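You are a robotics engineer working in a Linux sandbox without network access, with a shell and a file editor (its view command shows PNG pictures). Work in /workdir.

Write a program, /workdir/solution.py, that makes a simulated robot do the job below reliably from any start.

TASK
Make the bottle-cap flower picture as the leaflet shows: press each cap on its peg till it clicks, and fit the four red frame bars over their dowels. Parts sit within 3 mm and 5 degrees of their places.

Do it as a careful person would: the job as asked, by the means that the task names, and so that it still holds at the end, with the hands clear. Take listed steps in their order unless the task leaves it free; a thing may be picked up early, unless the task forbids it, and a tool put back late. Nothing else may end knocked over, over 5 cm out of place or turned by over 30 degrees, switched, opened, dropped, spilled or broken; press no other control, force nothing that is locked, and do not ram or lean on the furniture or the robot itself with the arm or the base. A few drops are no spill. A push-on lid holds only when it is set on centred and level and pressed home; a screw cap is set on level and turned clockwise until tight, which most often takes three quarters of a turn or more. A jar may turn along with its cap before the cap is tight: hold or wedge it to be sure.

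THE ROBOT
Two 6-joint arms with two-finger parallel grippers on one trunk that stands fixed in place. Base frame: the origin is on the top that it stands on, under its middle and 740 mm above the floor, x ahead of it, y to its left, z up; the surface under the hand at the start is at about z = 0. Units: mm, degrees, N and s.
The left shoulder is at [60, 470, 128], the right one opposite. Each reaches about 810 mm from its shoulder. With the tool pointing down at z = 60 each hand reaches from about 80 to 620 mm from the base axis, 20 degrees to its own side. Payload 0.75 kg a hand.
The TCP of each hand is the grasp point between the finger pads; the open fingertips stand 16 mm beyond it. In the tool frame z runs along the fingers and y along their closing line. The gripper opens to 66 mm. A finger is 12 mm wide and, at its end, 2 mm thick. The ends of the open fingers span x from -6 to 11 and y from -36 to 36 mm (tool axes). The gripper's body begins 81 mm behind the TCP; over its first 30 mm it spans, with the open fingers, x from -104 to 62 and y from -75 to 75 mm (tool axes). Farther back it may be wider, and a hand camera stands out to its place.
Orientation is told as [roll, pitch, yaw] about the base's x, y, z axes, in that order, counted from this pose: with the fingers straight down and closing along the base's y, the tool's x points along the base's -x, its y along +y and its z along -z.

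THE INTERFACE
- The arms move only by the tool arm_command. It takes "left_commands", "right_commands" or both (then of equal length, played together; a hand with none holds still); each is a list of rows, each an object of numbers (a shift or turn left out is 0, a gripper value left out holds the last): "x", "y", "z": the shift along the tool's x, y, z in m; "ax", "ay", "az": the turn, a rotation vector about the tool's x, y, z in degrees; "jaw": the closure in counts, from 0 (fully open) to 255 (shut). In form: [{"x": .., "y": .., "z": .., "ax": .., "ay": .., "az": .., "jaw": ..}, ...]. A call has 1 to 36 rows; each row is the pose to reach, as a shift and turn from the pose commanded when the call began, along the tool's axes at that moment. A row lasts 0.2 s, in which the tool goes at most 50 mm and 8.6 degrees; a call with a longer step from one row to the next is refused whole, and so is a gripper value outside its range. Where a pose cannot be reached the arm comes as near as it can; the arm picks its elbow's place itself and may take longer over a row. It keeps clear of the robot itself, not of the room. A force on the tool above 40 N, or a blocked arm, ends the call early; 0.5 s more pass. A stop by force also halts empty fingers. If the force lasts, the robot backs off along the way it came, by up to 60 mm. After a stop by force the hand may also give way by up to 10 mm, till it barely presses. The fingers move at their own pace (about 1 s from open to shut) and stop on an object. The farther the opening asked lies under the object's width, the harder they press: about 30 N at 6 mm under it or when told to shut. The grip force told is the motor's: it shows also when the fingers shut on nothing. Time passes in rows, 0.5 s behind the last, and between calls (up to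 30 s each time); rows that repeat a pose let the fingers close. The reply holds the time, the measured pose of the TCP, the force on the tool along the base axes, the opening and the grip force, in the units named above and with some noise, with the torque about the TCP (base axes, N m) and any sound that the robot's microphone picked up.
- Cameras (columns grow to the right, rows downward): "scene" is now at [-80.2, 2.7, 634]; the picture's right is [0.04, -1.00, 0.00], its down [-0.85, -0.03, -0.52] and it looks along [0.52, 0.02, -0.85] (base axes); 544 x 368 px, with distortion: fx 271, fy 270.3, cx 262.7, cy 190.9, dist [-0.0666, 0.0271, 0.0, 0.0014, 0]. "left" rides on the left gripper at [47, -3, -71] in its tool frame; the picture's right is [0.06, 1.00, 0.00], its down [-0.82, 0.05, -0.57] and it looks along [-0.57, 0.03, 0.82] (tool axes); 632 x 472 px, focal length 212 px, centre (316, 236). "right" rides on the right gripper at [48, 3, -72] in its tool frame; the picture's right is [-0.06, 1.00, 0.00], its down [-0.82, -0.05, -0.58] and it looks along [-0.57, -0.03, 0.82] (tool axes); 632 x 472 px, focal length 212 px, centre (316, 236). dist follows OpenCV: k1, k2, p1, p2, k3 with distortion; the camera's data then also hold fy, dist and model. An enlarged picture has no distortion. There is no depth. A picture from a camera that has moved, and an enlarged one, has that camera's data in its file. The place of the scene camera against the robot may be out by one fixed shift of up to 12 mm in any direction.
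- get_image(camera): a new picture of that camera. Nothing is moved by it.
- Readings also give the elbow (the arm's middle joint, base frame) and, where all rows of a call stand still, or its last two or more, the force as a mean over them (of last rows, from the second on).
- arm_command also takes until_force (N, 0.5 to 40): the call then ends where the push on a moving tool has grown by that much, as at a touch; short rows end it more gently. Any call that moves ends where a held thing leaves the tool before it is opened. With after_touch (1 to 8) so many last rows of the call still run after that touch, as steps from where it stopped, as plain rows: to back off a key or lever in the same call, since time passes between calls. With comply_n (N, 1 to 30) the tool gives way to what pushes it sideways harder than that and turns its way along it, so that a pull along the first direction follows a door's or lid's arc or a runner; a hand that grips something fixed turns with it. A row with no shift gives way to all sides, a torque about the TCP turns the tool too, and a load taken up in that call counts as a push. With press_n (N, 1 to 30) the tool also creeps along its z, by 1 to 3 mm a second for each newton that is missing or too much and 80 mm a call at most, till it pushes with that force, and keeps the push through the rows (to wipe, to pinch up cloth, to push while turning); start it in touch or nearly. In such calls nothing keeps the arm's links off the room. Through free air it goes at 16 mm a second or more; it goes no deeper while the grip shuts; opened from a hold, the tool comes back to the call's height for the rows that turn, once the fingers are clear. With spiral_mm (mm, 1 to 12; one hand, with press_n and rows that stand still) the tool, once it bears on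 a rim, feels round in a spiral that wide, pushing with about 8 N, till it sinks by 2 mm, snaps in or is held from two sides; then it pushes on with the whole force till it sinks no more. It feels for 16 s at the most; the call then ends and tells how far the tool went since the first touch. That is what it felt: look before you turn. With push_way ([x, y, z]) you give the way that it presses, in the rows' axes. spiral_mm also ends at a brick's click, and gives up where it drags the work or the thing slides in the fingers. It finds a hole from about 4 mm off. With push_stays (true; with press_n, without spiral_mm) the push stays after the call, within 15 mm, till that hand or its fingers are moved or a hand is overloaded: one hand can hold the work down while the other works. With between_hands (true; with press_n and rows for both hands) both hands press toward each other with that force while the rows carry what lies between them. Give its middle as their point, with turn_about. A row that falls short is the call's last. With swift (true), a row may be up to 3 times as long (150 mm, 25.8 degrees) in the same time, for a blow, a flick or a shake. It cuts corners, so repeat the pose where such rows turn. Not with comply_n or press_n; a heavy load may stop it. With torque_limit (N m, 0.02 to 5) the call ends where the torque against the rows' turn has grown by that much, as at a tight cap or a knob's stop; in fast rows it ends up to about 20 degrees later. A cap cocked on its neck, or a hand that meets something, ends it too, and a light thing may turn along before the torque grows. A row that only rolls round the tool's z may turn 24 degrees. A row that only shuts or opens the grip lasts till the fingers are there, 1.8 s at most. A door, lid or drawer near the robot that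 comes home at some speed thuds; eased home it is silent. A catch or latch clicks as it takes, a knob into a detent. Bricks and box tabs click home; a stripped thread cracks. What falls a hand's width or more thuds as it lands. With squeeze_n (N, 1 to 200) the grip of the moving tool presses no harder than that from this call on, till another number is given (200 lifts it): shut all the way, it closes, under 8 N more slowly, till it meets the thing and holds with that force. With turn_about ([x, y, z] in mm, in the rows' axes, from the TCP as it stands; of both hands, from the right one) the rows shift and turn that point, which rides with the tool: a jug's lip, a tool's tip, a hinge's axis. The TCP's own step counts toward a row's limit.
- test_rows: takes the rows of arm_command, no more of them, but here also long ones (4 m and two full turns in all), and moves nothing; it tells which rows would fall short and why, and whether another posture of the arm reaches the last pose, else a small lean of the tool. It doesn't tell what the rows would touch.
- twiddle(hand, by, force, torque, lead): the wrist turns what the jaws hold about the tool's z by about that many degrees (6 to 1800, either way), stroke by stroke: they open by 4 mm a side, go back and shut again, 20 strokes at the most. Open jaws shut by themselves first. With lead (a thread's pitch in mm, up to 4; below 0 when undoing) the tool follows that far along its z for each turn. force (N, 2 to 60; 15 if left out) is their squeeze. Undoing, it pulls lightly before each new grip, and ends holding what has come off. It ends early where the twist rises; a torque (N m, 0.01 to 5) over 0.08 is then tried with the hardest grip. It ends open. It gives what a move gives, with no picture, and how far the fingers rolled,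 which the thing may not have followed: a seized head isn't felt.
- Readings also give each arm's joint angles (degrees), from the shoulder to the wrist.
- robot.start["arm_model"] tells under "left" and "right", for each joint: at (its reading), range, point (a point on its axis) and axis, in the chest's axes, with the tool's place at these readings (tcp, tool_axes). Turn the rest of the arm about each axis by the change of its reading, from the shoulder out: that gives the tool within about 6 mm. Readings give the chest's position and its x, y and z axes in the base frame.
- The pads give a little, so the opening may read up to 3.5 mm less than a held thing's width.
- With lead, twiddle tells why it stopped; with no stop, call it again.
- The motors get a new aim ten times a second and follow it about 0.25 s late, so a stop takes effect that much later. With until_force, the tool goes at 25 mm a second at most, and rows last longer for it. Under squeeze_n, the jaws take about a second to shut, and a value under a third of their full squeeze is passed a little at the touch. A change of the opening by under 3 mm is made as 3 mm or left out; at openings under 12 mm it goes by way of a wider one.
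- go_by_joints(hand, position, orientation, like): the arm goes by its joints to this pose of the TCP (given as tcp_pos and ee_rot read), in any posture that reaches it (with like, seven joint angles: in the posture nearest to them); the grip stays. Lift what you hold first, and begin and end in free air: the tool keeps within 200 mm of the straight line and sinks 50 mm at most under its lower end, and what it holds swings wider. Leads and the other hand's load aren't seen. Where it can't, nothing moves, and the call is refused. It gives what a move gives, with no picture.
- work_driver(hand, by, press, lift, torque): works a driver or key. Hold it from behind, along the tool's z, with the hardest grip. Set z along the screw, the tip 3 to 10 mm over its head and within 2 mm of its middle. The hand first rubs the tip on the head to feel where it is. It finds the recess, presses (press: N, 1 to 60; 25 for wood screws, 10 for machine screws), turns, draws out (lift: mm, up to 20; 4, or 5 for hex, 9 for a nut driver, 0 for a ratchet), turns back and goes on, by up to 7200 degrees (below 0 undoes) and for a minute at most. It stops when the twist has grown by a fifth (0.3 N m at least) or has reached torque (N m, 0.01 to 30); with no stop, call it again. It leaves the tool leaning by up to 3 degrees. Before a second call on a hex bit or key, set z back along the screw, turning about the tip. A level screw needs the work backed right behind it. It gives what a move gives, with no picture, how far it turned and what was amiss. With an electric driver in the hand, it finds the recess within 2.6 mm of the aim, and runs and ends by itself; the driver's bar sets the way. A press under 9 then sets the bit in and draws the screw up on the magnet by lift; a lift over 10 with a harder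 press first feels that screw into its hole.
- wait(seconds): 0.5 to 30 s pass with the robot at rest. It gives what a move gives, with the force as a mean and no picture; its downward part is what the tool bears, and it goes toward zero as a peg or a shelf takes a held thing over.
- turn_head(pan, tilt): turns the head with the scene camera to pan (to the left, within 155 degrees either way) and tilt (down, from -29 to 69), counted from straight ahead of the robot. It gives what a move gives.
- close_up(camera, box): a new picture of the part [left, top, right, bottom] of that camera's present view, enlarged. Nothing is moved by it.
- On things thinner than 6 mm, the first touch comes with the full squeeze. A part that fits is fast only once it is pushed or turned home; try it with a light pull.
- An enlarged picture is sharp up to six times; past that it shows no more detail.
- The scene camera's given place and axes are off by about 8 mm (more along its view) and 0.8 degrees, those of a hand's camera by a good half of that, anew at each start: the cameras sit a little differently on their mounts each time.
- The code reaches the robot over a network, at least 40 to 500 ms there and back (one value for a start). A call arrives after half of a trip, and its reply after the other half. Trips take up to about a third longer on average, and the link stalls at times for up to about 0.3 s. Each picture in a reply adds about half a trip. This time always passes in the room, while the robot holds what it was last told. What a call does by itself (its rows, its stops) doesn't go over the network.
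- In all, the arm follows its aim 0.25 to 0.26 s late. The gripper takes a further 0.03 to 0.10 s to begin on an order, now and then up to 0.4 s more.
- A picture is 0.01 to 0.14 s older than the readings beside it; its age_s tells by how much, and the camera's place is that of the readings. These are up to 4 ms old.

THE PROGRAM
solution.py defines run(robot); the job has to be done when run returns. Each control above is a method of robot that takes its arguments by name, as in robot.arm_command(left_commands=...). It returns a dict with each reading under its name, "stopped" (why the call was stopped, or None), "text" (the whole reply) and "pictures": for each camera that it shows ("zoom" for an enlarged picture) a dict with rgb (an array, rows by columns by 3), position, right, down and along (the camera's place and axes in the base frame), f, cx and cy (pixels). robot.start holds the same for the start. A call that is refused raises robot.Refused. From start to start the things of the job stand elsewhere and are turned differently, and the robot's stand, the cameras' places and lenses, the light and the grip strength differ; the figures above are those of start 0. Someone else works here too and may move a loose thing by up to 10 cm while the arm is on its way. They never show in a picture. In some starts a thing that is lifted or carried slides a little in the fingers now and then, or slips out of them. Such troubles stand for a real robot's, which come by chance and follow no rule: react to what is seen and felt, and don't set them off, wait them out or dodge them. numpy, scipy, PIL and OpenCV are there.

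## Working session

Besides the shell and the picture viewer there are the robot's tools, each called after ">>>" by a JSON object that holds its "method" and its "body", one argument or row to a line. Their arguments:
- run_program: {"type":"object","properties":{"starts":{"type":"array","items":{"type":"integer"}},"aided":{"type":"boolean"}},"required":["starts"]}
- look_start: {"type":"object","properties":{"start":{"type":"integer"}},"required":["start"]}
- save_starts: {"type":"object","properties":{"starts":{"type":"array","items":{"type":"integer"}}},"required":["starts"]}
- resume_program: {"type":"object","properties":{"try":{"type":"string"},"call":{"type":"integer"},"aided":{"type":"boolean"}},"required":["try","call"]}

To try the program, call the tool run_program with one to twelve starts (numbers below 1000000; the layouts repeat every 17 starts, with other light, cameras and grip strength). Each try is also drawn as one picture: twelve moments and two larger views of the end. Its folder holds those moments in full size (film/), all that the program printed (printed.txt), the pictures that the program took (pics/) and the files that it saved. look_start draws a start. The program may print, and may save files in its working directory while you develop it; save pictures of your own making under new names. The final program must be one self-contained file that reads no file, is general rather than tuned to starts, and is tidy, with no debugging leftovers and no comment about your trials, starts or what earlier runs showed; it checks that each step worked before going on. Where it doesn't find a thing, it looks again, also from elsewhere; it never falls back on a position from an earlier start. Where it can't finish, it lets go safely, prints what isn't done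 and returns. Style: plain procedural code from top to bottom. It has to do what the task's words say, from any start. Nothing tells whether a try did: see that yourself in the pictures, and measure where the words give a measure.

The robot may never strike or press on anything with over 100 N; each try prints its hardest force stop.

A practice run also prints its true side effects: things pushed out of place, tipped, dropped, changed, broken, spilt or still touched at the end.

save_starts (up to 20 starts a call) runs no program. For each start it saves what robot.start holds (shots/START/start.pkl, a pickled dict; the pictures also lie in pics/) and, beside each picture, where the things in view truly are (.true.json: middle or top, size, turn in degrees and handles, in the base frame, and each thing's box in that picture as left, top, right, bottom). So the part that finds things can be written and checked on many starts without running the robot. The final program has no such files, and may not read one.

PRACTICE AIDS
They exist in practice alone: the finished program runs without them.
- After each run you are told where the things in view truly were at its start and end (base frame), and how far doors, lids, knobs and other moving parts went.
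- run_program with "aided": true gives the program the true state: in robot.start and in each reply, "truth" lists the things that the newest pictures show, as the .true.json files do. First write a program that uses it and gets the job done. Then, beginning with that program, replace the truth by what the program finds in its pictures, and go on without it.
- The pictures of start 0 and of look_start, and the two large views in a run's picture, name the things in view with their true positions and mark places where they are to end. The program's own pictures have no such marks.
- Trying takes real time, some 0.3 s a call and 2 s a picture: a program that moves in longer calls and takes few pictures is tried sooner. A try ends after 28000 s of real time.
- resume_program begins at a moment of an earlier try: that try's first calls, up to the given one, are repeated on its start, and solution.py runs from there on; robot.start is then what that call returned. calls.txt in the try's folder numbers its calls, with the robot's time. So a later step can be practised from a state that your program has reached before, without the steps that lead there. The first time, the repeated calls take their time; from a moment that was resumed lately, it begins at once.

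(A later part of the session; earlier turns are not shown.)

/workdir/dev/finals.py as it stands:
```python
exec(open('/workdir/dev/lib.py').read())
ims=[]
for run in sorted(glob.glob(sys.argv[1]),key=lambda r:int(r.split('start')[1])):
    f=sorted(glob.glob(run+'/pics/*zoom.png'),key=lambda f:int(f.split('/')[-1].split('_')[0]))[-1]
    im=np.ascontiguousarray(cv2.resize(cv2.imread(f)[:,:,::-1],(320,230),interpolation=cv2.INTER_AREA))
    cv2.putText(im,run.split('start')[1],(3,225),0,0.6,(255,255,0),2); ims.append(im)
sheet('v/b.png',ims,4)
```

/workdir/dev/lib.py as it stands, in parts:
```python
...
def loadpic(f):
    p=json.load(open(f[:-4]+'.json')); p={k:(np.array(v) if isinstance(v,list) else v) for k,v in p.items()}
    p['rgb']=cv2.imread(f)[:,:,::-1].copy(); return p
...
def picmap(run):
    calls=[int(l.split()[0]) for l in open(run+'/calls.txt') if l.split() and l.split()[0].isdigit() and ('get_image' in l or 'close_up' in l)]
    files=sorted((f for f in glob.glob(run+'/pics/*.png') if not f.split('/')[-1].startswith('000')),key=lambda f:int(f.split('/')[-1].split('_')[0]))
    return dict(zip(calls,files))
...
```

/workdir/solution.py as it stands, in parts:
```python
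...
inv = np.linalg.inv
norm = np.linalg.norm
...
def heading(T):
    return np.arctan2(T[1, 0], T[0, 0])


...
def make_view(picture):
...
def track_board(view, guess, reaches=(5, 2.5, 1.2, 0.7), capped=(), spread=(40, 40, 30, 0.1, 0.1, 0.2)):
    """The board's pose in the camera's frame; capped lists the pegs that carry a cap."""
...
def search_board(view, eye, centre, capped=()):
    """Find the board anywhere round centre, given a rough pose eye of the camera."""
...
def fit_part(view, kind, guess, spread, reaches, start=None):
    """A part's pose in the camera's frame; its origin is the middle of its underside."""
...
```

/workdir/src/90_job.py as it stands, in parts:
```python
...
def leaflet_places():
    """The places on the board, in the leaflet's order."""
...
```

>>> {"method": "run_program", "body": {
  "starts": [1012,5009,20004,77007,123011,250000,333016,480002,555012,690001,810009,940015]
}}

```text
start 1012: the program ran to its end; ended at 1203 s after 668 calls; force stops 0; side effects: none; picture: runs/027_start1012/film.png
truly, at the start (base frame, mm): long frame bar middle [344.0, 246.0, 7.0], turned -3.0 degrees; long frame bar middle [296.0, -186.0, 7.0], turned -178.0 degrees; short frame bar middle [386.0, 486.0, 7.0], turned 29.0 degrees; short frame bar middle [298.0, -318.0, 7.0], turned 106.0 degrees; yellow bottle cap middle [93.0, 17.0, 7.0], turned -48.0 degrees; yellow bottle cap middle [372.0, 360.0, 7.0], turned 19.0 degrees; violet bottle cap middle [413.0, -287.0, 7.0], turned -120.0 degrees; violet bottle cap middle [302.0, 307.0, 7.0], turned 49.0 degrees; violet bottle cap middle [444.0, 366.0, 7.0], turned -26.0 degrees; violet bottle cap middle [529.0, -370.0, 7.0], turned 78.0 degrees; violet bottle cap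 middle [193.0, -277.0, 7.0], turned -24.0 degrees; white bottle cap middle [256.0, -462.0, 7.0], turned -58.0 degrees; white bottle cap middle [399.0, -389.0, 7.0], turned 149.0 degrees; white bottle cap middle [292.0, 381.0, 7.0], turned 101.0 degrees; white bottle cap middle [230.0, 531.0, 7.0], turned -62.0 degrees; white bottle cap middle [445.0, 167.0, 7.0], turned -83.0 degrees
truly, at the end (base frame, mm): long frame bar middle [399.0, 34.0, 22.0], turned -90.0 degrees; long frame bar middle [187.0, 35.0, 22.0], turned -90.0 degrees; short frame bar middle [293.0, 186.0, 22.0], turned 0.0 degrees; short frame bar middle [293.0, -116.0, 22.0], turned 0.0 degrees; yellow bottle cap middle [327.0, -17.0, 22.0], turned -142.0 degrees; yellow bottle cap middle [323.0, 109.0, 22.0], turned -44.0 degrees; violet bottle cap middle [341.0, 75.0, 22.0], turned -62.0 degrees; violet bottle cap middle [360.0, 115.0, 22.0], turned 53.0 degrees; violet bottle cap middle [289.0, 125.0, 22.0], turned -83.0 degrees; violet bottle cap middle [328.0, 146.0, 22.0], turned 94.0 degrees; violet bottle cap middle [250.0, -77.0, 22.0], turned -14.0 degrees; white bottle cap middle [332.0, -55.0, 22.0], turned 15.0 degrees; white bottle cap middle [364.0, -24.0, 22.0], turned 160.0 degrees; white bottle cap middle [292.0, -34.0, 22.0], turned 105.0 degrees; white bottle cap middle [300.0, 10.0, 22.0], turned -151.0 degrees; white bottle cap middle [253.0, 43.0, 22.0], turned -143.0 degrees
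The picture is finished.

start 5009: the program ran to its end; ended at 1117 s after 671 calls; force stops 0; side effects: none; picture: runs/027_start5009/film.png
truly, at the start (base frame, mm): long frame bar middle [315.0, 141.0, 7.0], turned -7.0 degrees; long frame bar middle [339.0, -283.0, 7.0], turned 1.0 degrees; short frame bar middle [286.0, 203.0, 7.0], turned -2.0 degrees; short frame bar middle [436.0, -548.0, 7.0], turned 30.0 degrees; yellow bottle cap middle [442.0, -421.0, 7.0], turned 176.0 degrees; yellow bottle cap middle [350.0, 387.0, 7.0], turned -1.0 degrees; violet bottle cap middle [244.0, -392.0, 7.0], turned 36.0 degrees; violet bottle cap middle [363.0, 264.0, 7.0], turned -146.0 degrees; violet bottle cap middle [249.0, 248.0, 7.0], turned 164.0 degrees; violet bottle cap middle [189.0, -420.0, 7.0], turned 2.0 degrees; violet bottle cap middle [477.0, -359.0, 7.0], turned -93.0 degrees; white bottle cap middle [177.0, -338.0, 7.0], turned 70.0 degrees; white bottle cap middle [451.0, -138.0, 7.0], turned -70.0 degrees; white bottle cap middle [223.0, 402.0, 7.0], turned -62.0 degrees; white bottle cap middle [161.0, 263.0, 7.0], turned -90.0 degrees; white bottle cap middle [333.0, 331.0, 7.0], turned -81.0 degrees
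truly, at the end (base frame, mm): long frame bar middle [188.0, -65.0, 22.0], turned -90.0 degrees; long frame bar middle [400.0, -65.0, 22.0], turned 90.0 degrees; short frame bar middle [294.0, 86.0, 22.0], turned 0.0 degrees; short frame bar middle [293.0, -216.0, 22.0], turned 0.0 degrees; yellow bottle cap middle [328.0, -117.0, 22.0], turned -142.0 degrees; yellow bottle cap middle [324.0, 9.0, 22.0], turned -65.0 degrees; violet bottle cap middle [297.0, -18.0, 22.0], turned 52.0 degrees; violet bottle cap middle [290.0, 26.0, 22.0], turned 168.0 degrees; violet bottle cap middle [361.0, 16.0, 22.0], turned -130.0 degrees; violet bottle cap middle [251.0, -177.0, 22.0], turned 34.0 degrees; violet bottle cap middle [329.0, 47.0, 22.0], turned -70.0 degrees; white bottle cap middle [333.0, -155.0, 22.0], turned 97.0 degrees; white bottle cap middle [365.0, -124.0, 22.0], turned -136.0 degrees; white bottle cap middle [254.0, -57.0, 22.0], turned -108.0 degrees; white bottle cap middle [346.0, -83.0, 22.0], turned -147.0 degrees; white bottle cap middle [293.0, -134.0, 22.0], turned -129.0 degrees
Setback: the violet part is not where it lay
The picture is finished.

start 20004: the program ran to its end; ended at 1000 s after 684 calls; force stops 0; side effects: none; picture: runs/027_start20004/film.png
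truly, at the start (base frame, mm): long frame bar middle [389.0, 203.0, 7.0], turned -1.0 degrees; long frame bar middle [358.0, -241.0, 7.0], turned 1.0 degrees; short frame bar middle [320.0, 298.0, 7.0], turned 3.0 degrees; short frame bar middle [386.0, -283.0, 7.0], turned 3.0 degrees; yellow bottle cap middle [653.0, -324.0, 7.0], turned -102.0 degrees; yellow bottle cap middle [361.0, 378.0, 7.0], turned 29.0 degrees; violet bottle cap middle [176.0, -330.0, 7.0], turned 84.0 degrees; violet bottle cap middle [306.0, 348.0, 7.0], turned 21.0 degrees; violet bottle cap middle [319.0, 453.0, 7.0], turned 71.0 degrees; violet bottle cap middle [167.0, -122.0, 7.0], turned 65.0 degrees; violet bottle cap middle [442.0, -408.0, 7.0], turned 75.0 degrees; white bottle cap middle [546.0, -296.0, 7.0], turned -10.0 degrees; white bottle cap middle [562.0, -404.0, 7.0], turned 51.0 degrees; white bottle cap middle [477.0, 366.0, 7.0], turned -118.0 degrees; white bottle cap middle [254.0, 453.0, 7.0], turned 44.0 degrees; white bottle cap middle [504.0, 126.0, 7.0], turned 162.0 degrees
truly, at the end (base frame, mm): long frame bar middle [237.0, -14.0, 22.0], turned -90.0 degrees; long frame bar middle [449.0, -16.0, 22.0], turned 90.0 degrees; short frame bar middle [343.0, 136.0, 22.0], turned 0.0 degrees; short frame bar middle [342.0, -166.0, 22.0], turned 0.0 degrees; yellow bottle cap middle [376.0, -68.0, 22.0], turned -105.0 degrees; yellow bottle cap middle [373.0, 58.0, 22.0], turned 1.0 degrees; violet bottle cap middle [300.0, -127.0, 22.0], turned 88.0 degrees; violet bottle cap middle [411.0, 65.0, 22.0], turned 22.0 degrees; violet bottle cap middle [391.0, 25.0, 22.0], turned -3.0 degrees; violet bottle cap middle [339.0, 75.0, 22.0], turned 83.0 degrees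; violet bottle cap middle [347.0, 31.0, 22.0], turned 103.0 degrees; white bottle cap middle [381.0, -105.0, 22.0], turned 102.0 degrees; white bottle cap middle [414.0, -75.0, 22.0], turned 64.0 degrees; white bottle cap middle [350.0, -40.0, 22.0], turned -168.0 degrees; white bottle cap middle [303.0, -7.0, 22.0], turned -15.0 degrees; white bottle cap middle [342.0, -84.0, 22.0], turned 175.0 degrees
The picture is finished.

start 77007: the program ran to its end; ended at 1041 s after 680 calls; force stops 0; side effects: none; picture: runs/027_start77007/film.png
truly, at the start (base frame, mm): long frame bar middle [282.0, 194.0, 7.0], turned -2.0 degrees; long frame bar middle [359.0, -211.0, 7.0], turned 4.0 degrees; short frame bar middle [376.0, 236.0, 7.0], turned -1.0 degrees; short frame bar middle [285.0, -258.0, 7.0], turned -1.0 degrees; yellow bottle cap middle [387.0, -337.0, 7.0], turned -85.0 degrees; yellow bottle cap middle [408.0, 282.0, 7.0], turned 78.0 degrees; violet bottle cap middle [512.0, -37.0, 7.0], turned -112.0 degrees; violet bottle cap middle [339.0, 358.0, 7.0], turned 125.0 degrees; violet bottle cap middle [216.0, 258.0, 7.0], turned -108.0 degrees; violet bottle cap middle [516.0, -376.0, 7.0], turned 41.0 degrees; violet bottle cap middle [193.0, -351.0, 7.0], turned -84.0 degrees; white bottle cap middle [373.0, -506.0, 7.0], turned 13.0 degrees; white bottle cap middle [323.0, -380.0, 7.0], turned 101.0 degrees; white bottle cap middle [257.0, 429.0, 7.0], turned -115.0 degrees; white bottle cap middle [481.0, 362.0, 7.0], turned 128.0 degrees; white bottle cap middle [391.0, 479.0, 7.0], turned 177.0 degrees
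truly, at the end (base frame, mm): long frame bar middle [238.0, -15.0, 22.0], turned -90.0 degrees; long frame bar middle [450.0, -14.0, 22.0], turned 90.0 degrees; short frame bar middle [344.0, 137.0, 22.0], turned 0.0 degrees; short frame bar middle [344.0, -165.0, 22.0], turned 0.0 degrees; yellow bottle cap middle [378.0, -67.0, 22.0], turned -62.0 degrees; yellow bottle cap middle [374.0, 59.0, 22.0], turned 85.0 degrees; violet bottle cap middle [340.0, 76.0, 22.0], turned -142.0 degrees; violet bottle cap middle [392.0, 26.0, 22.0], turned 71.0 degrees; violet bottle cap middle [411.0, 66.0, 22.0], turned -79.0 degrees; violet bottle cap middle [347.0, 32.0, 22.0], turned 62.0 degrees; violet bottle cap middle [302.0, -127.0, 22.0], turned -64.0 degrees; white bottle cap middle [383.0, -104.0, 22.0], turned 86.0 degrees; white bottle cap middle [415.0, -73.0, 22.0], turned 103.0 degrees; white bottle cap middle [304.0, -7.0, 22.0], turned -165.0 degrees; white bottle cap middle [344.0, -83.0, 22.0], turned 112.0 degrees; white bottle cap middle [351.0, -39.0, 22.0], turned 117.0 degrees
The picture is finished.

start 123011: the program ran to its end; ended at 1220 s after 718 calls; force stops 0; side effects: none; picture: runs/027_start123011/film.png
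truly, at the start (base frame, mm): long frame bar middle [382.0, 192.0, 7.0], turned 2.0 degrees; long frame bar middle [392.0, -261.0, 7.0], turned -3.0 degrees; short frame bar middle [322.0, 248.0, 7.0], turned 176.0 degrees; short frame bar middle [286.0, -442.0, 7.0], turned -86.0 degrees; yellow bottle cap middle [419.0, -363.0, 7.0], turned -73.0 degrees; yellow bottle cap middle [219.0, 310.0, 7.0], turned 118.0 degrees; violet bottle cap middle [498.0, 2.0, 7.0], turned 2.0 degrees; violet bottle cap middle [434.0, 499.0, 7.0], turned 46.0 degrees; violet bottle cap middle [261.0, 370.0, 7.0], turned 128.0 degrees; violet bottle cap middle [177.0, -136.0, 7.0], turned -82.0 degrees; violet bottle cap middle [502.0, -157.0, 7.0], turned -56.0 degrees; white bottle cap middle [365.0, -325.0, 7.0], turned 102.0 degrees; white bottle cap middle [468.0, -418.0, 7.0], turned -124.0 degrees; white bottle cap middle [476.0, 271.0, 7.0], turned -37.0 degrees; white bottle cap middle [374.0, 379.0, 7.0], turned -114.0 degrees; white bottle cap middle [244.0, 431.0, 7.0], turned -60.0 degrees
truly, at the end (base frame, mm): long frame bar middle [236.0, -14.0, 22.0], turned -90.0 degrees; long frame bar middle [449.0, -15.0, 22.0], turned 90.0 degrees; short frame bar middle [343.0, 136.0, 22.0], turned 180.0 degrees; short frame bar middle [342.0, -166.0, 22.0], turned 180.0 degrees; yellow bottle cap middle [376.0, -67.0, 22.0], turned -47.0 degrees; yellow bottle cap middle [373.0, 59.0, 22.0], turned 121.0 degrees; violet bottle cap middle [339.0, 76.0, 22.0], turned -16.0 degrees; violet bottle cap middle [391.0, 25.0, 22.0], turned -32.0 degrees; violet bottle cap middle [410.0, 65.0, 22.0], turned 131.0 degrees; violet bottle cap middle [346.0, 32.0, 22.0], turned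 -108.0 degrees; violet bottle cap middle [378.0, 96.0, 22.0], turned -40.0 degrees; white bottle cap middle [414.0, -74.0, 22.0], turned 103.0 degrees; white bottle cap middle [382.0, -105.0, 22.0], turned -64.0 degrees; white bottle cap middle [342.0, -84.0, 22.0], turned -31.0 degrees; white bottle cap middle [350.0, -40.0, 22.0], turned -160.0 degrees; white bottle cap middle [303.0, -7.0, 22.0], turned -104.0 degrees
Setback: the violet part is not where it lay
The picture is finished.

start 250000: the program ran to its end; ended at 1065 s after 691 calls; force stops 0; side effects: none; picture: runs/027_start250000/film.png
truly, at the start (base frame, mm): long frame bar middle [370.0, 243.0, 7.0], turned -1.0 degrees; long frame bar middle [336.0, -158.0, 7.0], turned 3.0 degrees; short frame bar middle [376.0, 330.0, 7.0], turned -10.0 degrees; short frame bar middle [410.0, -229.0, 7.0], turned 2.0 degrees; yellow bottle cap middle [187.0, -359.0, 7.0], turned -20.0 degrees; yellow bottle cap middle [511.0, 346.0, 7.0], turned -85.0 degrees; violet bottle cap middle [546.0, -262.0, 7.0], turned 59.0 degrees; violet bottle cap middle [423.0, 416.0, 7.0], turned -174.0 degrees; violet bottle cap middle [239.0, 333.0, 7.0], turned -156.0 degrees; violet bottle cap middle [178.0, 18.0, 7.0], turned -177.0 degrees; violet bottle cap middle [510.0, -76.0, 7.0], turned -148.0 degrees; white bottle cap middle [322.0, -293.0, 7.0], turned -26.0 degrees; white bottle cap middle [619.0, -217.0, 7.0], turned 145.0 degrees; white bottle cap middle [335.0, 495.0, 7.0], turned 43.0 degrees; white bottle cap middle [486.0, 457.0, 7.0], turned 133.0 degrees; white bottle cap middle [271.0, 499.0, 7.0], turned 130.0 degrees
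truly, at the end (base frame, mm): long frame bar middle [450.0, 35.0, 22.0], turned -90.0 degrees; long frame bar middle [238.0, 35.0, 22.0], turned 90.0 degrees; short frame bar middle [344.0, 187.0, 22.0], turned 0.0 degrees; short frame bar middle [343.0, -116.0, 22.0], turned 0.0 degrees; yellow bottle cap middle [377.0, -17.0, 22.0], turned 22.0 degrees; yellow bottle cap middle [374.0, 109.0, 22.0], turned -126.0 degrees; violet bottle cap middle [379.0, 147.0, 22.0], turned 107.0 degrees; violet bottle cap middle [411.0, 116.0, 22.0], turned 169.0 degrees; violet bottle cap middle [347.0, 82.0, 22.0], turned -109.0 degrees; violet bottle cap middle [392.0, 76.0, 22.0], turned -175.0 degrees; violet bottle cap middle [340.0, 126.0, 22.0], turned -148.0 degrees; white bottle cap middle [415.0, -24.0, 22.0], turned -37.0 degrees; white bottle cap middle [304.0, 44.0, 22.0], turned 129.0 degrees; white bottle cap middle [343.0, -33.0, 22.0], turned 30.0 degrees; white bottle cap middle [383.0, -54.0, 22.0], turned 86.0 degrees; white bottle cap middle [351.0, 11.0, 22.0], turned 59.0 degrees
The picture is finished.

start 333016: the program ran to its end; ended at 1039 s after 707 calls; force stops 0; side effects: none; picture: runs/027_start333016/film.png
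truly, at the start (base frame, mm): long frame bar middle [389.0, 253.0, 7.0], turned -1.0 degrees; long frame bar middle [382.0, -181.0, 7.0], turned -3.0 degrees; short frame bar middle [301.0, 329.0, 7.0], turned -7.0 degrees; short frame bar middle [492.0, -300.0, 7.0], turned 170.0 degrees; yellow bottle cap middle [199.0, -271.0, 7.0], turned -150.0 degrees; yellow bottle cap middle [354.0, 503.0, 7.0], turned -69.0 degrees; violet bottle cap middle [191.0, -456.0, 7.0], turned -71.0 degrees; violet bottle cap middle [476.0, 344.0, 7.0], turned -164.0 degrees; violet bottle cap middle [391.0, 400.0, 7.0], turned 70.0 degrees; violet bottle cap middle [550.0, -385.0, 7.0], turned 143.0 degrees; violet bottle cap middle [400.0, -234.0, 7.0], turned 78.0 degrees; white bottle cap middle [343.0, -316.0, 7.0], turned 76.0 degrees; white bottle cap middle [373.0, -491.0, 7.0], turned 61.0 degrees; white bottle cap middle [466.0, 507.0, 7.0], turned 131.0 degrees; white bottle cap middle [509.0, 188.0, 7.0], turned 123.0 degrees; white bottle cap middle [440.0, 561.0, 7.0], turned 177.0 degrees
truly, at the end (base frame, mm): long frame bar middle [449.0, 37.0, 22.0], turned -89.0 degrees; long frame bar middle [237.0, 35.0, 22.0], turned 91.0 degrees; short frame bar middle [341.0, 186.0, 22.0], turned 1.0 degrees; short frame bar middle [344.0, -115.0, 22.0], turned -179.0 degrees; yellow bottle cap middle [377.0, -16.0, 22.0], turned -139.0 degrees; yellow bottle cap middle [372.0, 110.0, 22.0], turned -124.0 degrees; violet bottle cap middle [302.0, -77.0, 22.0], turned 5.0 degrees; violet bottle cap middle [390.0, 77.0, 22.0], turned -154.0 degrees; violet bottle cap middle [409.0, 117.0, 22.0], turned 56.0 degrees; violet bottle cap middle [338.0, 126.0, 22.0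], turned 165.0 degrees; violet bottle cap middle [346.0, 83.0, 22.0], turned 106.0 degrees; white bottle cap middle [415.0, -22.0, 22.0], turned 68.0 degrees; white bottle cap middle [383.0, -53.0, 22.0], turned -166.0 degrees; white bottle cap middle [343.0, -33.0, 22.0], turned 103.0 degrees; white bottle cap middle [303.0, 43.0, 22.0], turned 74.0 degrees; white bottle cap middle [395.0, 18.0, 22.0], turned 40.0 degrees
The picture is finished.

start 480002: the program ran to its end; ended at 1302 s after 689 calls; force stops 0; side effects: none; picture: runs/027_start480002/film.png
truly, at the start (base frame, mm): long frame bar middle [150.0, 193.0, 7.0], turned -2.0 degrees; long frame bar middle [226.0, -226.0, 7.0], turned -4.0 degrees; short frame bar middle [159.0, 268.0, 7.0], turned -3.0 degrees; short frame bar middle [236.0, -373.0, 7.0], turned 69.0 degrees; yellow bottle cap middle [66.0, -293.0, 7.0], turned -172.0 degrees; yellow bottle cap middle [248.0, 512.0, 7.0], turned 12.0 degrees; violet bottle cap middle [465.0, -386.0, 7.0], turned -73.0 degrees; violet bottle cap middle [230.0, 313.0, 7.0], turned -6.0 degrees; violet bottle cap middle [299.0, 249.0, 7.0], turned 107.0 degrees; violet bottle cap middle [412.0, -168.0, 7.0], turned 115.0 degrees; violet bottle cap middle [482.0, -300.0, 7.0], turned 13.0 degrees; white bottle cap middle [307.0, -520.0, 7.0], turned 74.0 degrees; white bottle cap middle [399.0, -329.0, 7.0], turned -19.0 degrees; white bottle cap middle [282.0, 403.0, 7.0], turned -124.0 degrees; white bottle cap middle [108.0, 326.0, 7.0], turned 175.0 degrees; white bottle cap middle [394.0, 276.0, 7.0], turned 78.0 degrees
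truly, at the end (base frame, mm): long frame bar middle [138.0, -16.0, 22.0], turned -90.0 degrees; long frame bar middle [350.0, -16.0, 22.0], turned 90.0 degrees; short frame bar middle [244.0, 136.0, 22.0], turned 0.0 degrees; short frame bar middle [244.0, -167.0, 22.0], turned 0.0 degrees; yellow bottle cap middle [278.0, -67.0, 22.0], turned -171.0 degrees; yellow bottle cap middle [274.0, 59.0, 22.0], turned -58.0 degrees; violet bottle cap middle [239.0, 75.0, 22.0], turned 35.0 degrees; violet bottle cap middle [292.0, 25.0, 22.0], turned -27.0 degrees; violet bottle cap middle [311.0, 65.0, 22.0], turned 120.0 degrees; violet bottle cap middle [279.0, 96.0, 22.0], turned 157.0 degrees; violet bottle cap middle [202.0, -127.0, 22.0], turned 116.0 degrees; white bottle cap middle [283.0, -105.0, 22.0], turned -141.0 degrees; white bottle cap middle [315.0, -74.0, 22.0], turned -21.0 degrees; white bottle cap middle [251.0, -40.0, 22.0], turned -178.0 degrees; white bottle cap middle [296.0, -34.0, 22.0], turned -66.0 degrees; white bottle cap middle [244.0, -84.0, 22.0], turned -14.0 degrees
The picture is finished.

start 555012: the program ran to its end; ended at 1150 s after 731 calls; force stops 0; side effects: none; picture: runs/027_start555012/film.png
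truly, at the start (base frame, mm): long frame bar middle [182.0, 243.0, 7.0], turned -1.0 degrees; long frame bar middle [303.0, -161.0, 7.0], turned 2.0 degrees; short frame bar middle [309.0, 335.0, 7.0], turned -13.0 degrees; short frame bar middle [355.0, -202.0, 7.0], turned 0.0 degrees; yellow bottle cap middle [60.0, -166.0, 7.0], turned -108.0 degrees; yellow bottle cap middle [199.0, 508.0, 7.0], turned 101.0 degrees; violet bottle cap middle [394.0, -371.0, 7.0], turned -141.0 degrees; violet bottle cap middle [453.0, 180.0, 7.0], turned -149.0 degrees; violet bottle cap middle [398.0, 451.0, 7.0], turned 6.0 degrees; violet bottle cap middle [180.0, -278.0, 7.0], turned -102.0 degrees; violet bottle cap middle [451.0, -361.0, 7.0], turned 106.0 degrees; white bottle cap middle [441.0, -25.0, 7.0], turned 158.0 degrees; white bottle cap middle [251.0, -400.0, 7.0], turned 5.0 degrees; white bottle cap middle [450.0, 470.0, 7.0], turned 131.0 degrees; white bottle cap middle [293.0, 518.0, 7.0], turned -13.0 degrees; white bottle cap middle [208.0, 396.0, 7.0], turned 179.0 degrees
truly, at the end (base frame, mm): long frame bar middle [399.0, 34.0, 22.0], turned -91.0 degrees; long frame bar middle [187.0, 36.0, 22.0], turned 89.0 degrees; short frame bar middle [294.0, 186.0, 22.0], turned -1.0 degrees; short frame bar middle [291.0, -116.0, 22.0], turned -1.0 degrees; yellow bottle cap middle [326.0, -17.0, 22.0], turned -112.0 degrees; yellow bottle cap middle [324.0, 109.0, 22.0], turned 61.0 degrees; violet bottle cap middle [329.0, 146.0, 22.0], turned -66.0 degrees; violet bottle cap middle [341.0, 75.0, 22.0], turned -129.0 degrees; violet bottle cap middle [361.0, 115.0, 22.0], turned -13.0 degrees; violet bottle cap middle [250.0, -77.0, 22.0],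 turned -101.0 degrees; violet bottle cap middle [290.0, 126.0, 22.0], turned 131.0 degrees; white bottle cap middle [331.0, -55.0, 22.0], turned -150.0 degrees; white bottle cap middle [364.0, -24.0, 22.0], turned 14.0 degrees; white bottle cap middle [253.0, 43.0, 22.0], turned 69.0 degrees; white bottle cap middle [292.0, -34.0, 22.0], turned -37.0 degrees; white bottle cap middle [344.0, 16.0, 22.0], turned 128.0 degrees
The picture is finished.

start 690001: the program ran to its end; ended at 1064 s after 722 calls; force stops 0; side effects: none; picture: runs/027_start690001/film.png
truly, at the start (base frame, mm): long frame bar middle [288.0, 192.0, 7.0], turned 7.0 degrees; long frame bar middle [329.0, -207.0, 7.0], turned -180.0 degrees; short frame bar middle [297.0, 274.0, 7.0], turned -16.0 degrees; short frame bar middle [393.0, -354.0, 7.0], turned -92.0 degrees; yellow bottle cap middle [234.0, -433.0, 7.0], turned -161.0 degrees; yellow bottle cap middle [382.0, 480.0, 7.0], turned 36.0 degrees; violet bottle cap middle [301.0, -329.0, 7.0], turned 123.0 degrees; violet bottle cap middle [453.0, 334.0, 7.0], turned 123.0 degrees; violet bottle cap middle [454.0, 277.0, 7.0], turned -38.0 degrees; violet bottle cap middle [497.0, -429.0, 7.0], turned -3.0 degrees; violet bottle cap middle [335.0, -393.0, 7.0], turned 62.0 degrees; white bottle cap middle [463.0, -300.0, 7.0], turned 178.0 degrees; white bottle cap middle [364.0, -535.0, 7.0], turned -27.0 degrees; white bottle cap middle [306.0, 392.0, 7.0], turned 173.0 degrees; white bottle cap middle [240.0, 353.0, 7.0], turned -86.0 degrees; white bottle cap middle [470.0, 386.0, 7.0], turned 96.0 degrees
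truly, at the end (base frame, mm): long frame bar middle [237.0, -14.0, 22.0], turned -90.0 degrees; long frame bar middle [450.0, -15.0, 22.0], turned -90.0 degrees; short frame bar middle [344.0, 136.0, 22.0], turned 0.0 degrees; short frame bar middle [343.0, -166.0, 22.0], turned 180.0 degrees; yellow bottle cap middle [378.0, -67.0, 22.0], turned -120.0 degrees; yellow bottle cap middle [374.0, 59.0, 22.0], turned -10.0 degrees; violet bottle cap middle [301.0, -127.0, 22.0], turned 137.0 degrees; violet bottle cap middle [411.0, 66.0, 22.0], turned 111.0 degrees; violet bottle cap middle [392.0, 25.0, 22.0], turned -87.0 degrees; violet bottle cap middle [340.0, 76.0, 22.0], turned 9.0 degrees; violet bottle cap middle [379.0, 97.0, 22.0], turned 105.0 degrees; white bottle cap middle [415.0, -74.0, 22.0], turned -179.0 degrees; white bottle cap middle [383.0, -105.0, 22.0], turned 134.0 degrees; white bottle cap middle [396.0, -33.0, 22.0], turned 112.0 degrees; white bottle cap middle [304.0, -7.0, 22.0], turned -113.0 degrees; white bottle cap middle [351.0, -40.0, 22.0], turned 42.0 degrees
The picture is finished.

start 810009: the program ran to its end; ended at 1186 s after 656 calls; force stops 0; side effects: none; picture: runs/027_start810009/film.png
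truly, at the start (base frame, mm): long frame bar middle [336.0, 191.0, 7.0], turned 5.0 degrees; long frame bar middle [373.0, -209.0, 7.0], turned 0.0 degrees; short frame bar middle [291.0, 448.0, 7.0], turned 173.0 degrees; short frame bar middle [207.0, -302.0, 7.0], turned -23.0 degrees; yellow bottle cap middle [583.0, -306.0, 7.0], turned -127.0 degrees; yellow bottle cap middle [513.0, 417.0, 7.0], turned 5.0 degrees; violet bottle cap middle [222.0, -400.0, 7.0], turned 152.0 degrees; violet bottle cap middle [216.0, 278.0, 7.0], turned 46.0 degrees; violet bottle cap middle [401.0, 305.0, 7.0], turned 95.0 degrees; violet bottle cap middle [467.0, -511.0, 7.0], turned 143.0 degrees; violet bottle cap middle [318.0, -464.0, 7.0], turned -116.0 degrees; white bottle cap middle [384.0, -411.0, 7.0], turned -169.0 degrees; white bottle cap middle [512.0, -350.0, 7.0], turned -173.0 degrees; white bottle cap middle [444.0, 252.0, 7.0], turned 81.0 degrees; white bottle cap middle [328.0, 368.0, 7.0], turned -133.0 degrees; white bottle cap middle [258.0, 393.0, 7.0], turned 66.0 degrees
truly, at the end (base frame, mm): long frame bar middle [236.0, -17.0, 22.0], turned -90.0 degrees; long frame bar middle [449.0, -17.0, 22.0], turned 90.0 degrees; short frame bar middle [342.0, 135.0, 22.0], turned 180.0 degrees; short frame bar middle [342.0, -168.0, 22.0], turned 0.0 degrees; yellow bottle cap middle [377.0, -69.0, 22.0], turned -65.0 degrees; yellow bottle cap middle [373.0, 57.0, 22.0], turned -42.0 degrees; violet bottle cap middle [301.0, -129.0, 22.0], turned -168.0 degrees; violet bottle cap middle [410.0, 64.0, 22.0], turned 73.0 degrees; violet bottle cap middle [390.0, 24.0, 22.0], turned 47.0 degrees; violet bottle cap middle [346.0, 30.0, 22.0],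 turned -172.0 degrees; violet bottle cap middle [378.0, 95.0, 22.0], turned -28.0 degrees; white bottle cap middle [382.0, -106.0, 22.0], turned -100.0 degrees; white bottle cap middle [414.0, -75.0, 22.0], turned -165.0 degrees; white bottle cap middle [342.0, -85.0, 22.0], turned 86.0 degrees; white bottle cap middle [350.0, -41.0, 22.0], turned -170.0 degrees; white bottle cap middle [303.0, -9.0, 22.0], turned 24.0 degrees
The picture is finished.

start 940015: the program ran to its end; ended at 1021 s after 672 calls; force stops 0; side effects: none; picture: runs/027_start940015/film.png
truly, at the start (base frame, mm): long frame bar middle [376.0, 196.0, 7.0], turned -1.0 degrees; long frame bar middle [320.0, -280.0, 7.0], turned -1.0 degrees; short frame bar middle [417.0, 378.0, 7.0], turned 97.0 degrees; short frame bar middle [400.0, -327.0, 7.0], turned -3.0 degrees; yellow bottle cap middle [407.0, -430.0, 7.0], turned -97.0 degrees; yellow bottle cap middle [506.0, 290.0, 7.0], turned -109.0 degrees; violet bottle cap middle [318.0, -427.0, 7.0], turned -2.0 degrees; violet bottle cap middle [222.0, 270.0, 7.0], turned 40.0 degrees; violet bottle cap middle [285.0, 250.0, 7.0], turned -93.0 degrees; violet bottle cap middle [340.0, -499.0, 7.0], turned -58.0 degrees; violet bottle cap middle [117.0, -327.0, 7.0], turned 17.0 degrees; white bottle cap middle [475.0, -222.0, 7.0], turned -1.0 degrees; white bottle cap middle [625.0, -354.0, 7.0], turned 30.0 degrees; white bottle cap middle [344.0, 310.0, 7.0], turned -132.0 degrees; white bottle cap middle [474.0, 479.0, 7.0], turned -78.0 degrees; white bottle cap middle [506.0, 77.0, 7.0], turned 180.0 degrees
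truly, at the end (base frame, mm): long frame bar middle [237.0, -16.0, 22.0], turned -90.0 degrees; long frame bar middle [449.0, -15.0, 22.0], turned 90.0 degrees; short frame bar middle [343.0, 135.0, 22.0], turned -180.0 degrees; short frame bar middle [344.0, -167.0, 22.0], turned 0.0 degrees; yellow bottle cap middle [377.0, -68.0, 22.0], turned -54.0 degrees; yellow bottle cap middle [373.0, 58.0, 22.0], turned -169.0 degrees; violet bottle cap middle [347.0, 31.0, 22.0], turned 25.0 degrees; violet bottle cap middle [410.0, 65.0, 22.0], turned 68.0 degrees; violet bottle cap middle [391.0, 25.0, 22.0], turned -125.0 degrees; violet bottle cap middle [378.0, 96.0, 22.0], turned 29.0 degrees; violet bottle cap middle [302.0, -128.0, 22.0], turned 3.0 degrees; white bottle cap middle [415.0, -74.0, 22.0], turned -58.0 degrees; white bottle cap middle [383.0, -105.0, 22.0], turned 96.0 degrees; white bottle cap middle [351.0, -40.0, 22.0], turned -163.0 degrees; white bottle cap middle [395.0, -34.0, 22.0], turned -160.0 degrees; white bottle cap middle [343.0, -84.0, 22.0], turned -164.0 degrees
The picture is finished.
```

```bash
cd /workdir && md5sum solution.py && ls runs/027_start1012 && python dev/finals.py 'runs/027_*' && cat > dev/measure.py <<'EOF'
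exec(open('/workdir/dev/lib.py').read())
exec(open('/workdir/src/90_job.py').read())
for run in sorted(glob.glob(sys.argv[1]),key=lambda r:int(r.split('start')[1])):
    PM=picmap(run); zs=[c for c in sorted(PM) if 'zoom' in PM[c]]
    v=make_view(loadpic(PM[zs[-1]])); w=make_view(loadpic(PM[zs[-4]]))
    f=search_board(w,w.told,(300,0),list(range(14)))
    f=track_board(v,inv(v.told)@w.told@f.X,(3,1.5,0.7),list(range(14)),[3,3,1,0.002,0.002,0.01])
    offs,turn,sh=[],[],[]
    for p in leaflet_places():
        s=fit_part(v,p.kind,f.X@p.seat,[3,3,0.1,1e-4,1e-4,0.02],(4,2,2)); D=inv(f.X@p.seat)@s.X
        offs.append(norm(D[:3,3])); turn.append(abs(np.degrees(heading(D))) if p.peg is None else 0); sh.append(s.shares[0])
    print(run.split('start')[1],'caps max %.1f mm (least share %.2f)  bars max %.1f mm %.1f deg'%(max(offs[:14]),min(sh[:14]),max(offs[14:]),max(turn)))
EOF
python dev/measure.py 'runs/027_*'
```

```text
59abecc9b21ccce6df48a7c3d6f40752  solution.py
calls.txt
film
film.png
pics
printed.txt
solution.py
1012 caps max 0.3 mm (least share 0.88)  bars max 1.4 mm 0.2 deg
5009 caps max 0.3 mm (least share 0.93)  bars max 1.5 mm 0.1 deg
20004 caps max 0.3 mm (least share 0.92)  bars max 1.5 mm 0.1 deg
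77007 caps max 0.4 mm (least share 0.90)  bars max 1.6 mm 0.2 deg
123011 caps max 0.3 mm (least share 0.89)  bars max 1.5 mm 0.1 deg
250000 caps max 0.3 mm (least share 0.90)  bars max 1.7 mm 0.1 deg
333016 caps max 0.3 mm (least share 0.89)  bars max 1.4 mm 0.1 deg
480002 caps max 0.3 mm (least share 0.89)  bars max 1.4 mm 0.1 deg
555012 caps max 0.3 mm (least share 0.90)  bars max 1.4 mm 0.3 deg
690001 caps max 0.3 mm (least share 0.90)  bars max 1.4 mm 0.1 deg
810009 caps max 0.3 mm (least share 0.88)  bars max 1.4 mm 0.2 deg
940015 caps max 0.3 mm (least share 0.90)  bars max 1.5 mm 0.1 deg
```

View /workdir/v/b.png

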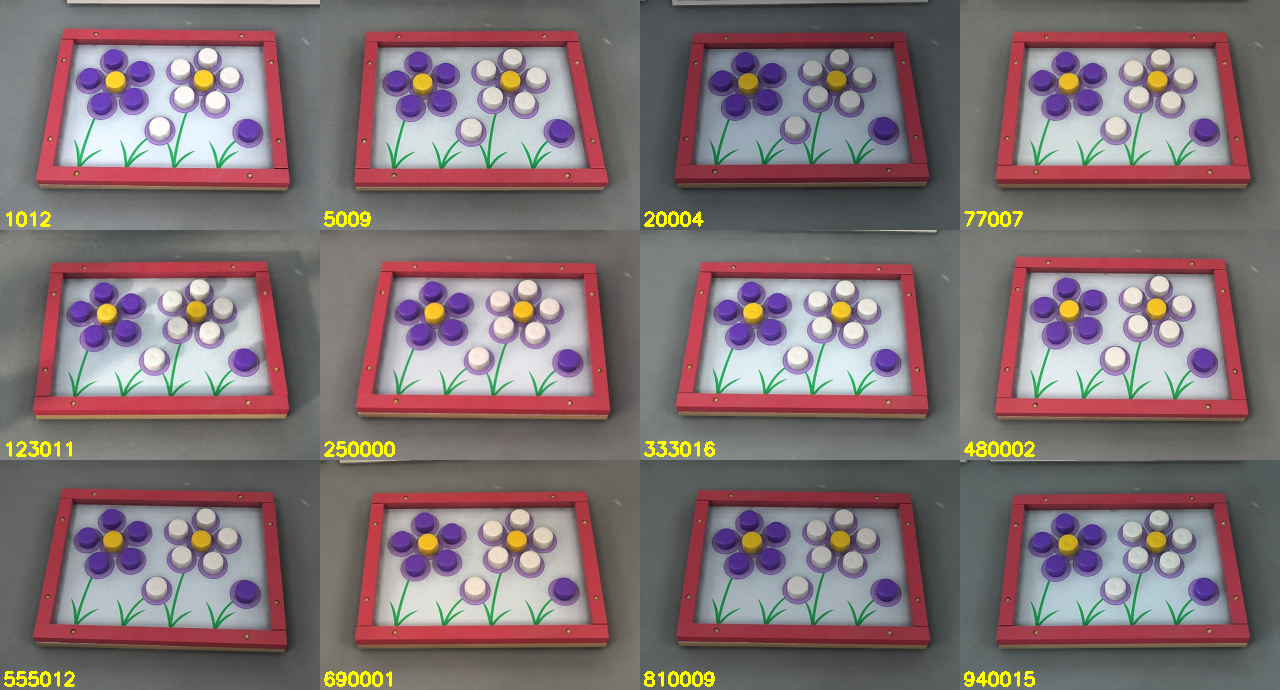

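```bash
cd /workdir && md5sum solution.py runs/027_start1012/solution.py && python -m py_compile solution.py && echo compiled && python dev/lint.py; wc -l solution.py; grep -nE "open\(|truth|pickle|imwrite|imread|np\.load|np\.save" solution.py | head; ls -d runs/027_* ; for d in runs/027_*; do echo "== $d"; tail -n 4 $d/printed.txt; done
```

```text
59abecc9b21ccce6df48a7c3d6f40752  solution.py
59abecc9b21ccce6df48a7c3d6f40752  runs/027_start1012/solution.py
compiled
1694 lines; long: []
blank runs []
unused top {'run'}
unused attrs set()
1693 solution.py
582:def lies_open(view, X):
1229:    if part.kind in COLOURS and not part.upturned and lies_open(view, inv(eye) @ at):
runs/027_start1012
runs/027_start123011
runs/027_start20004
runs/027_start250000
runs/027_start333016
runs/027_start480002
runs/027_start5009
runs/027_start555012
runs/027_start690001
runs/027_start77007
runs/027_start810009
runs/027_start940015
== runs/027_start1012
The picture is finished.
== runs/027_start123011
Setback: the violet part is not where it lay
The picture is finished.
== runs/027_start20004
The picture is finished.
== runs/027_start250000
The picture is finished.
== runs/027_start333016
The picture is finished.
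== runs/027_start480002
The picture is finished.
== runs/027_start5009
Setback: the violet part is not where it lay
The picture is finished.
== runs/027_start555012
The picture is finished.
== runs/027_start690001
The picture is finished.
== runs/027_start77007
The picture is finished.
== runs/027_start810009
The picture is finished.
== runs/027_start940015
The picture is finished.
```

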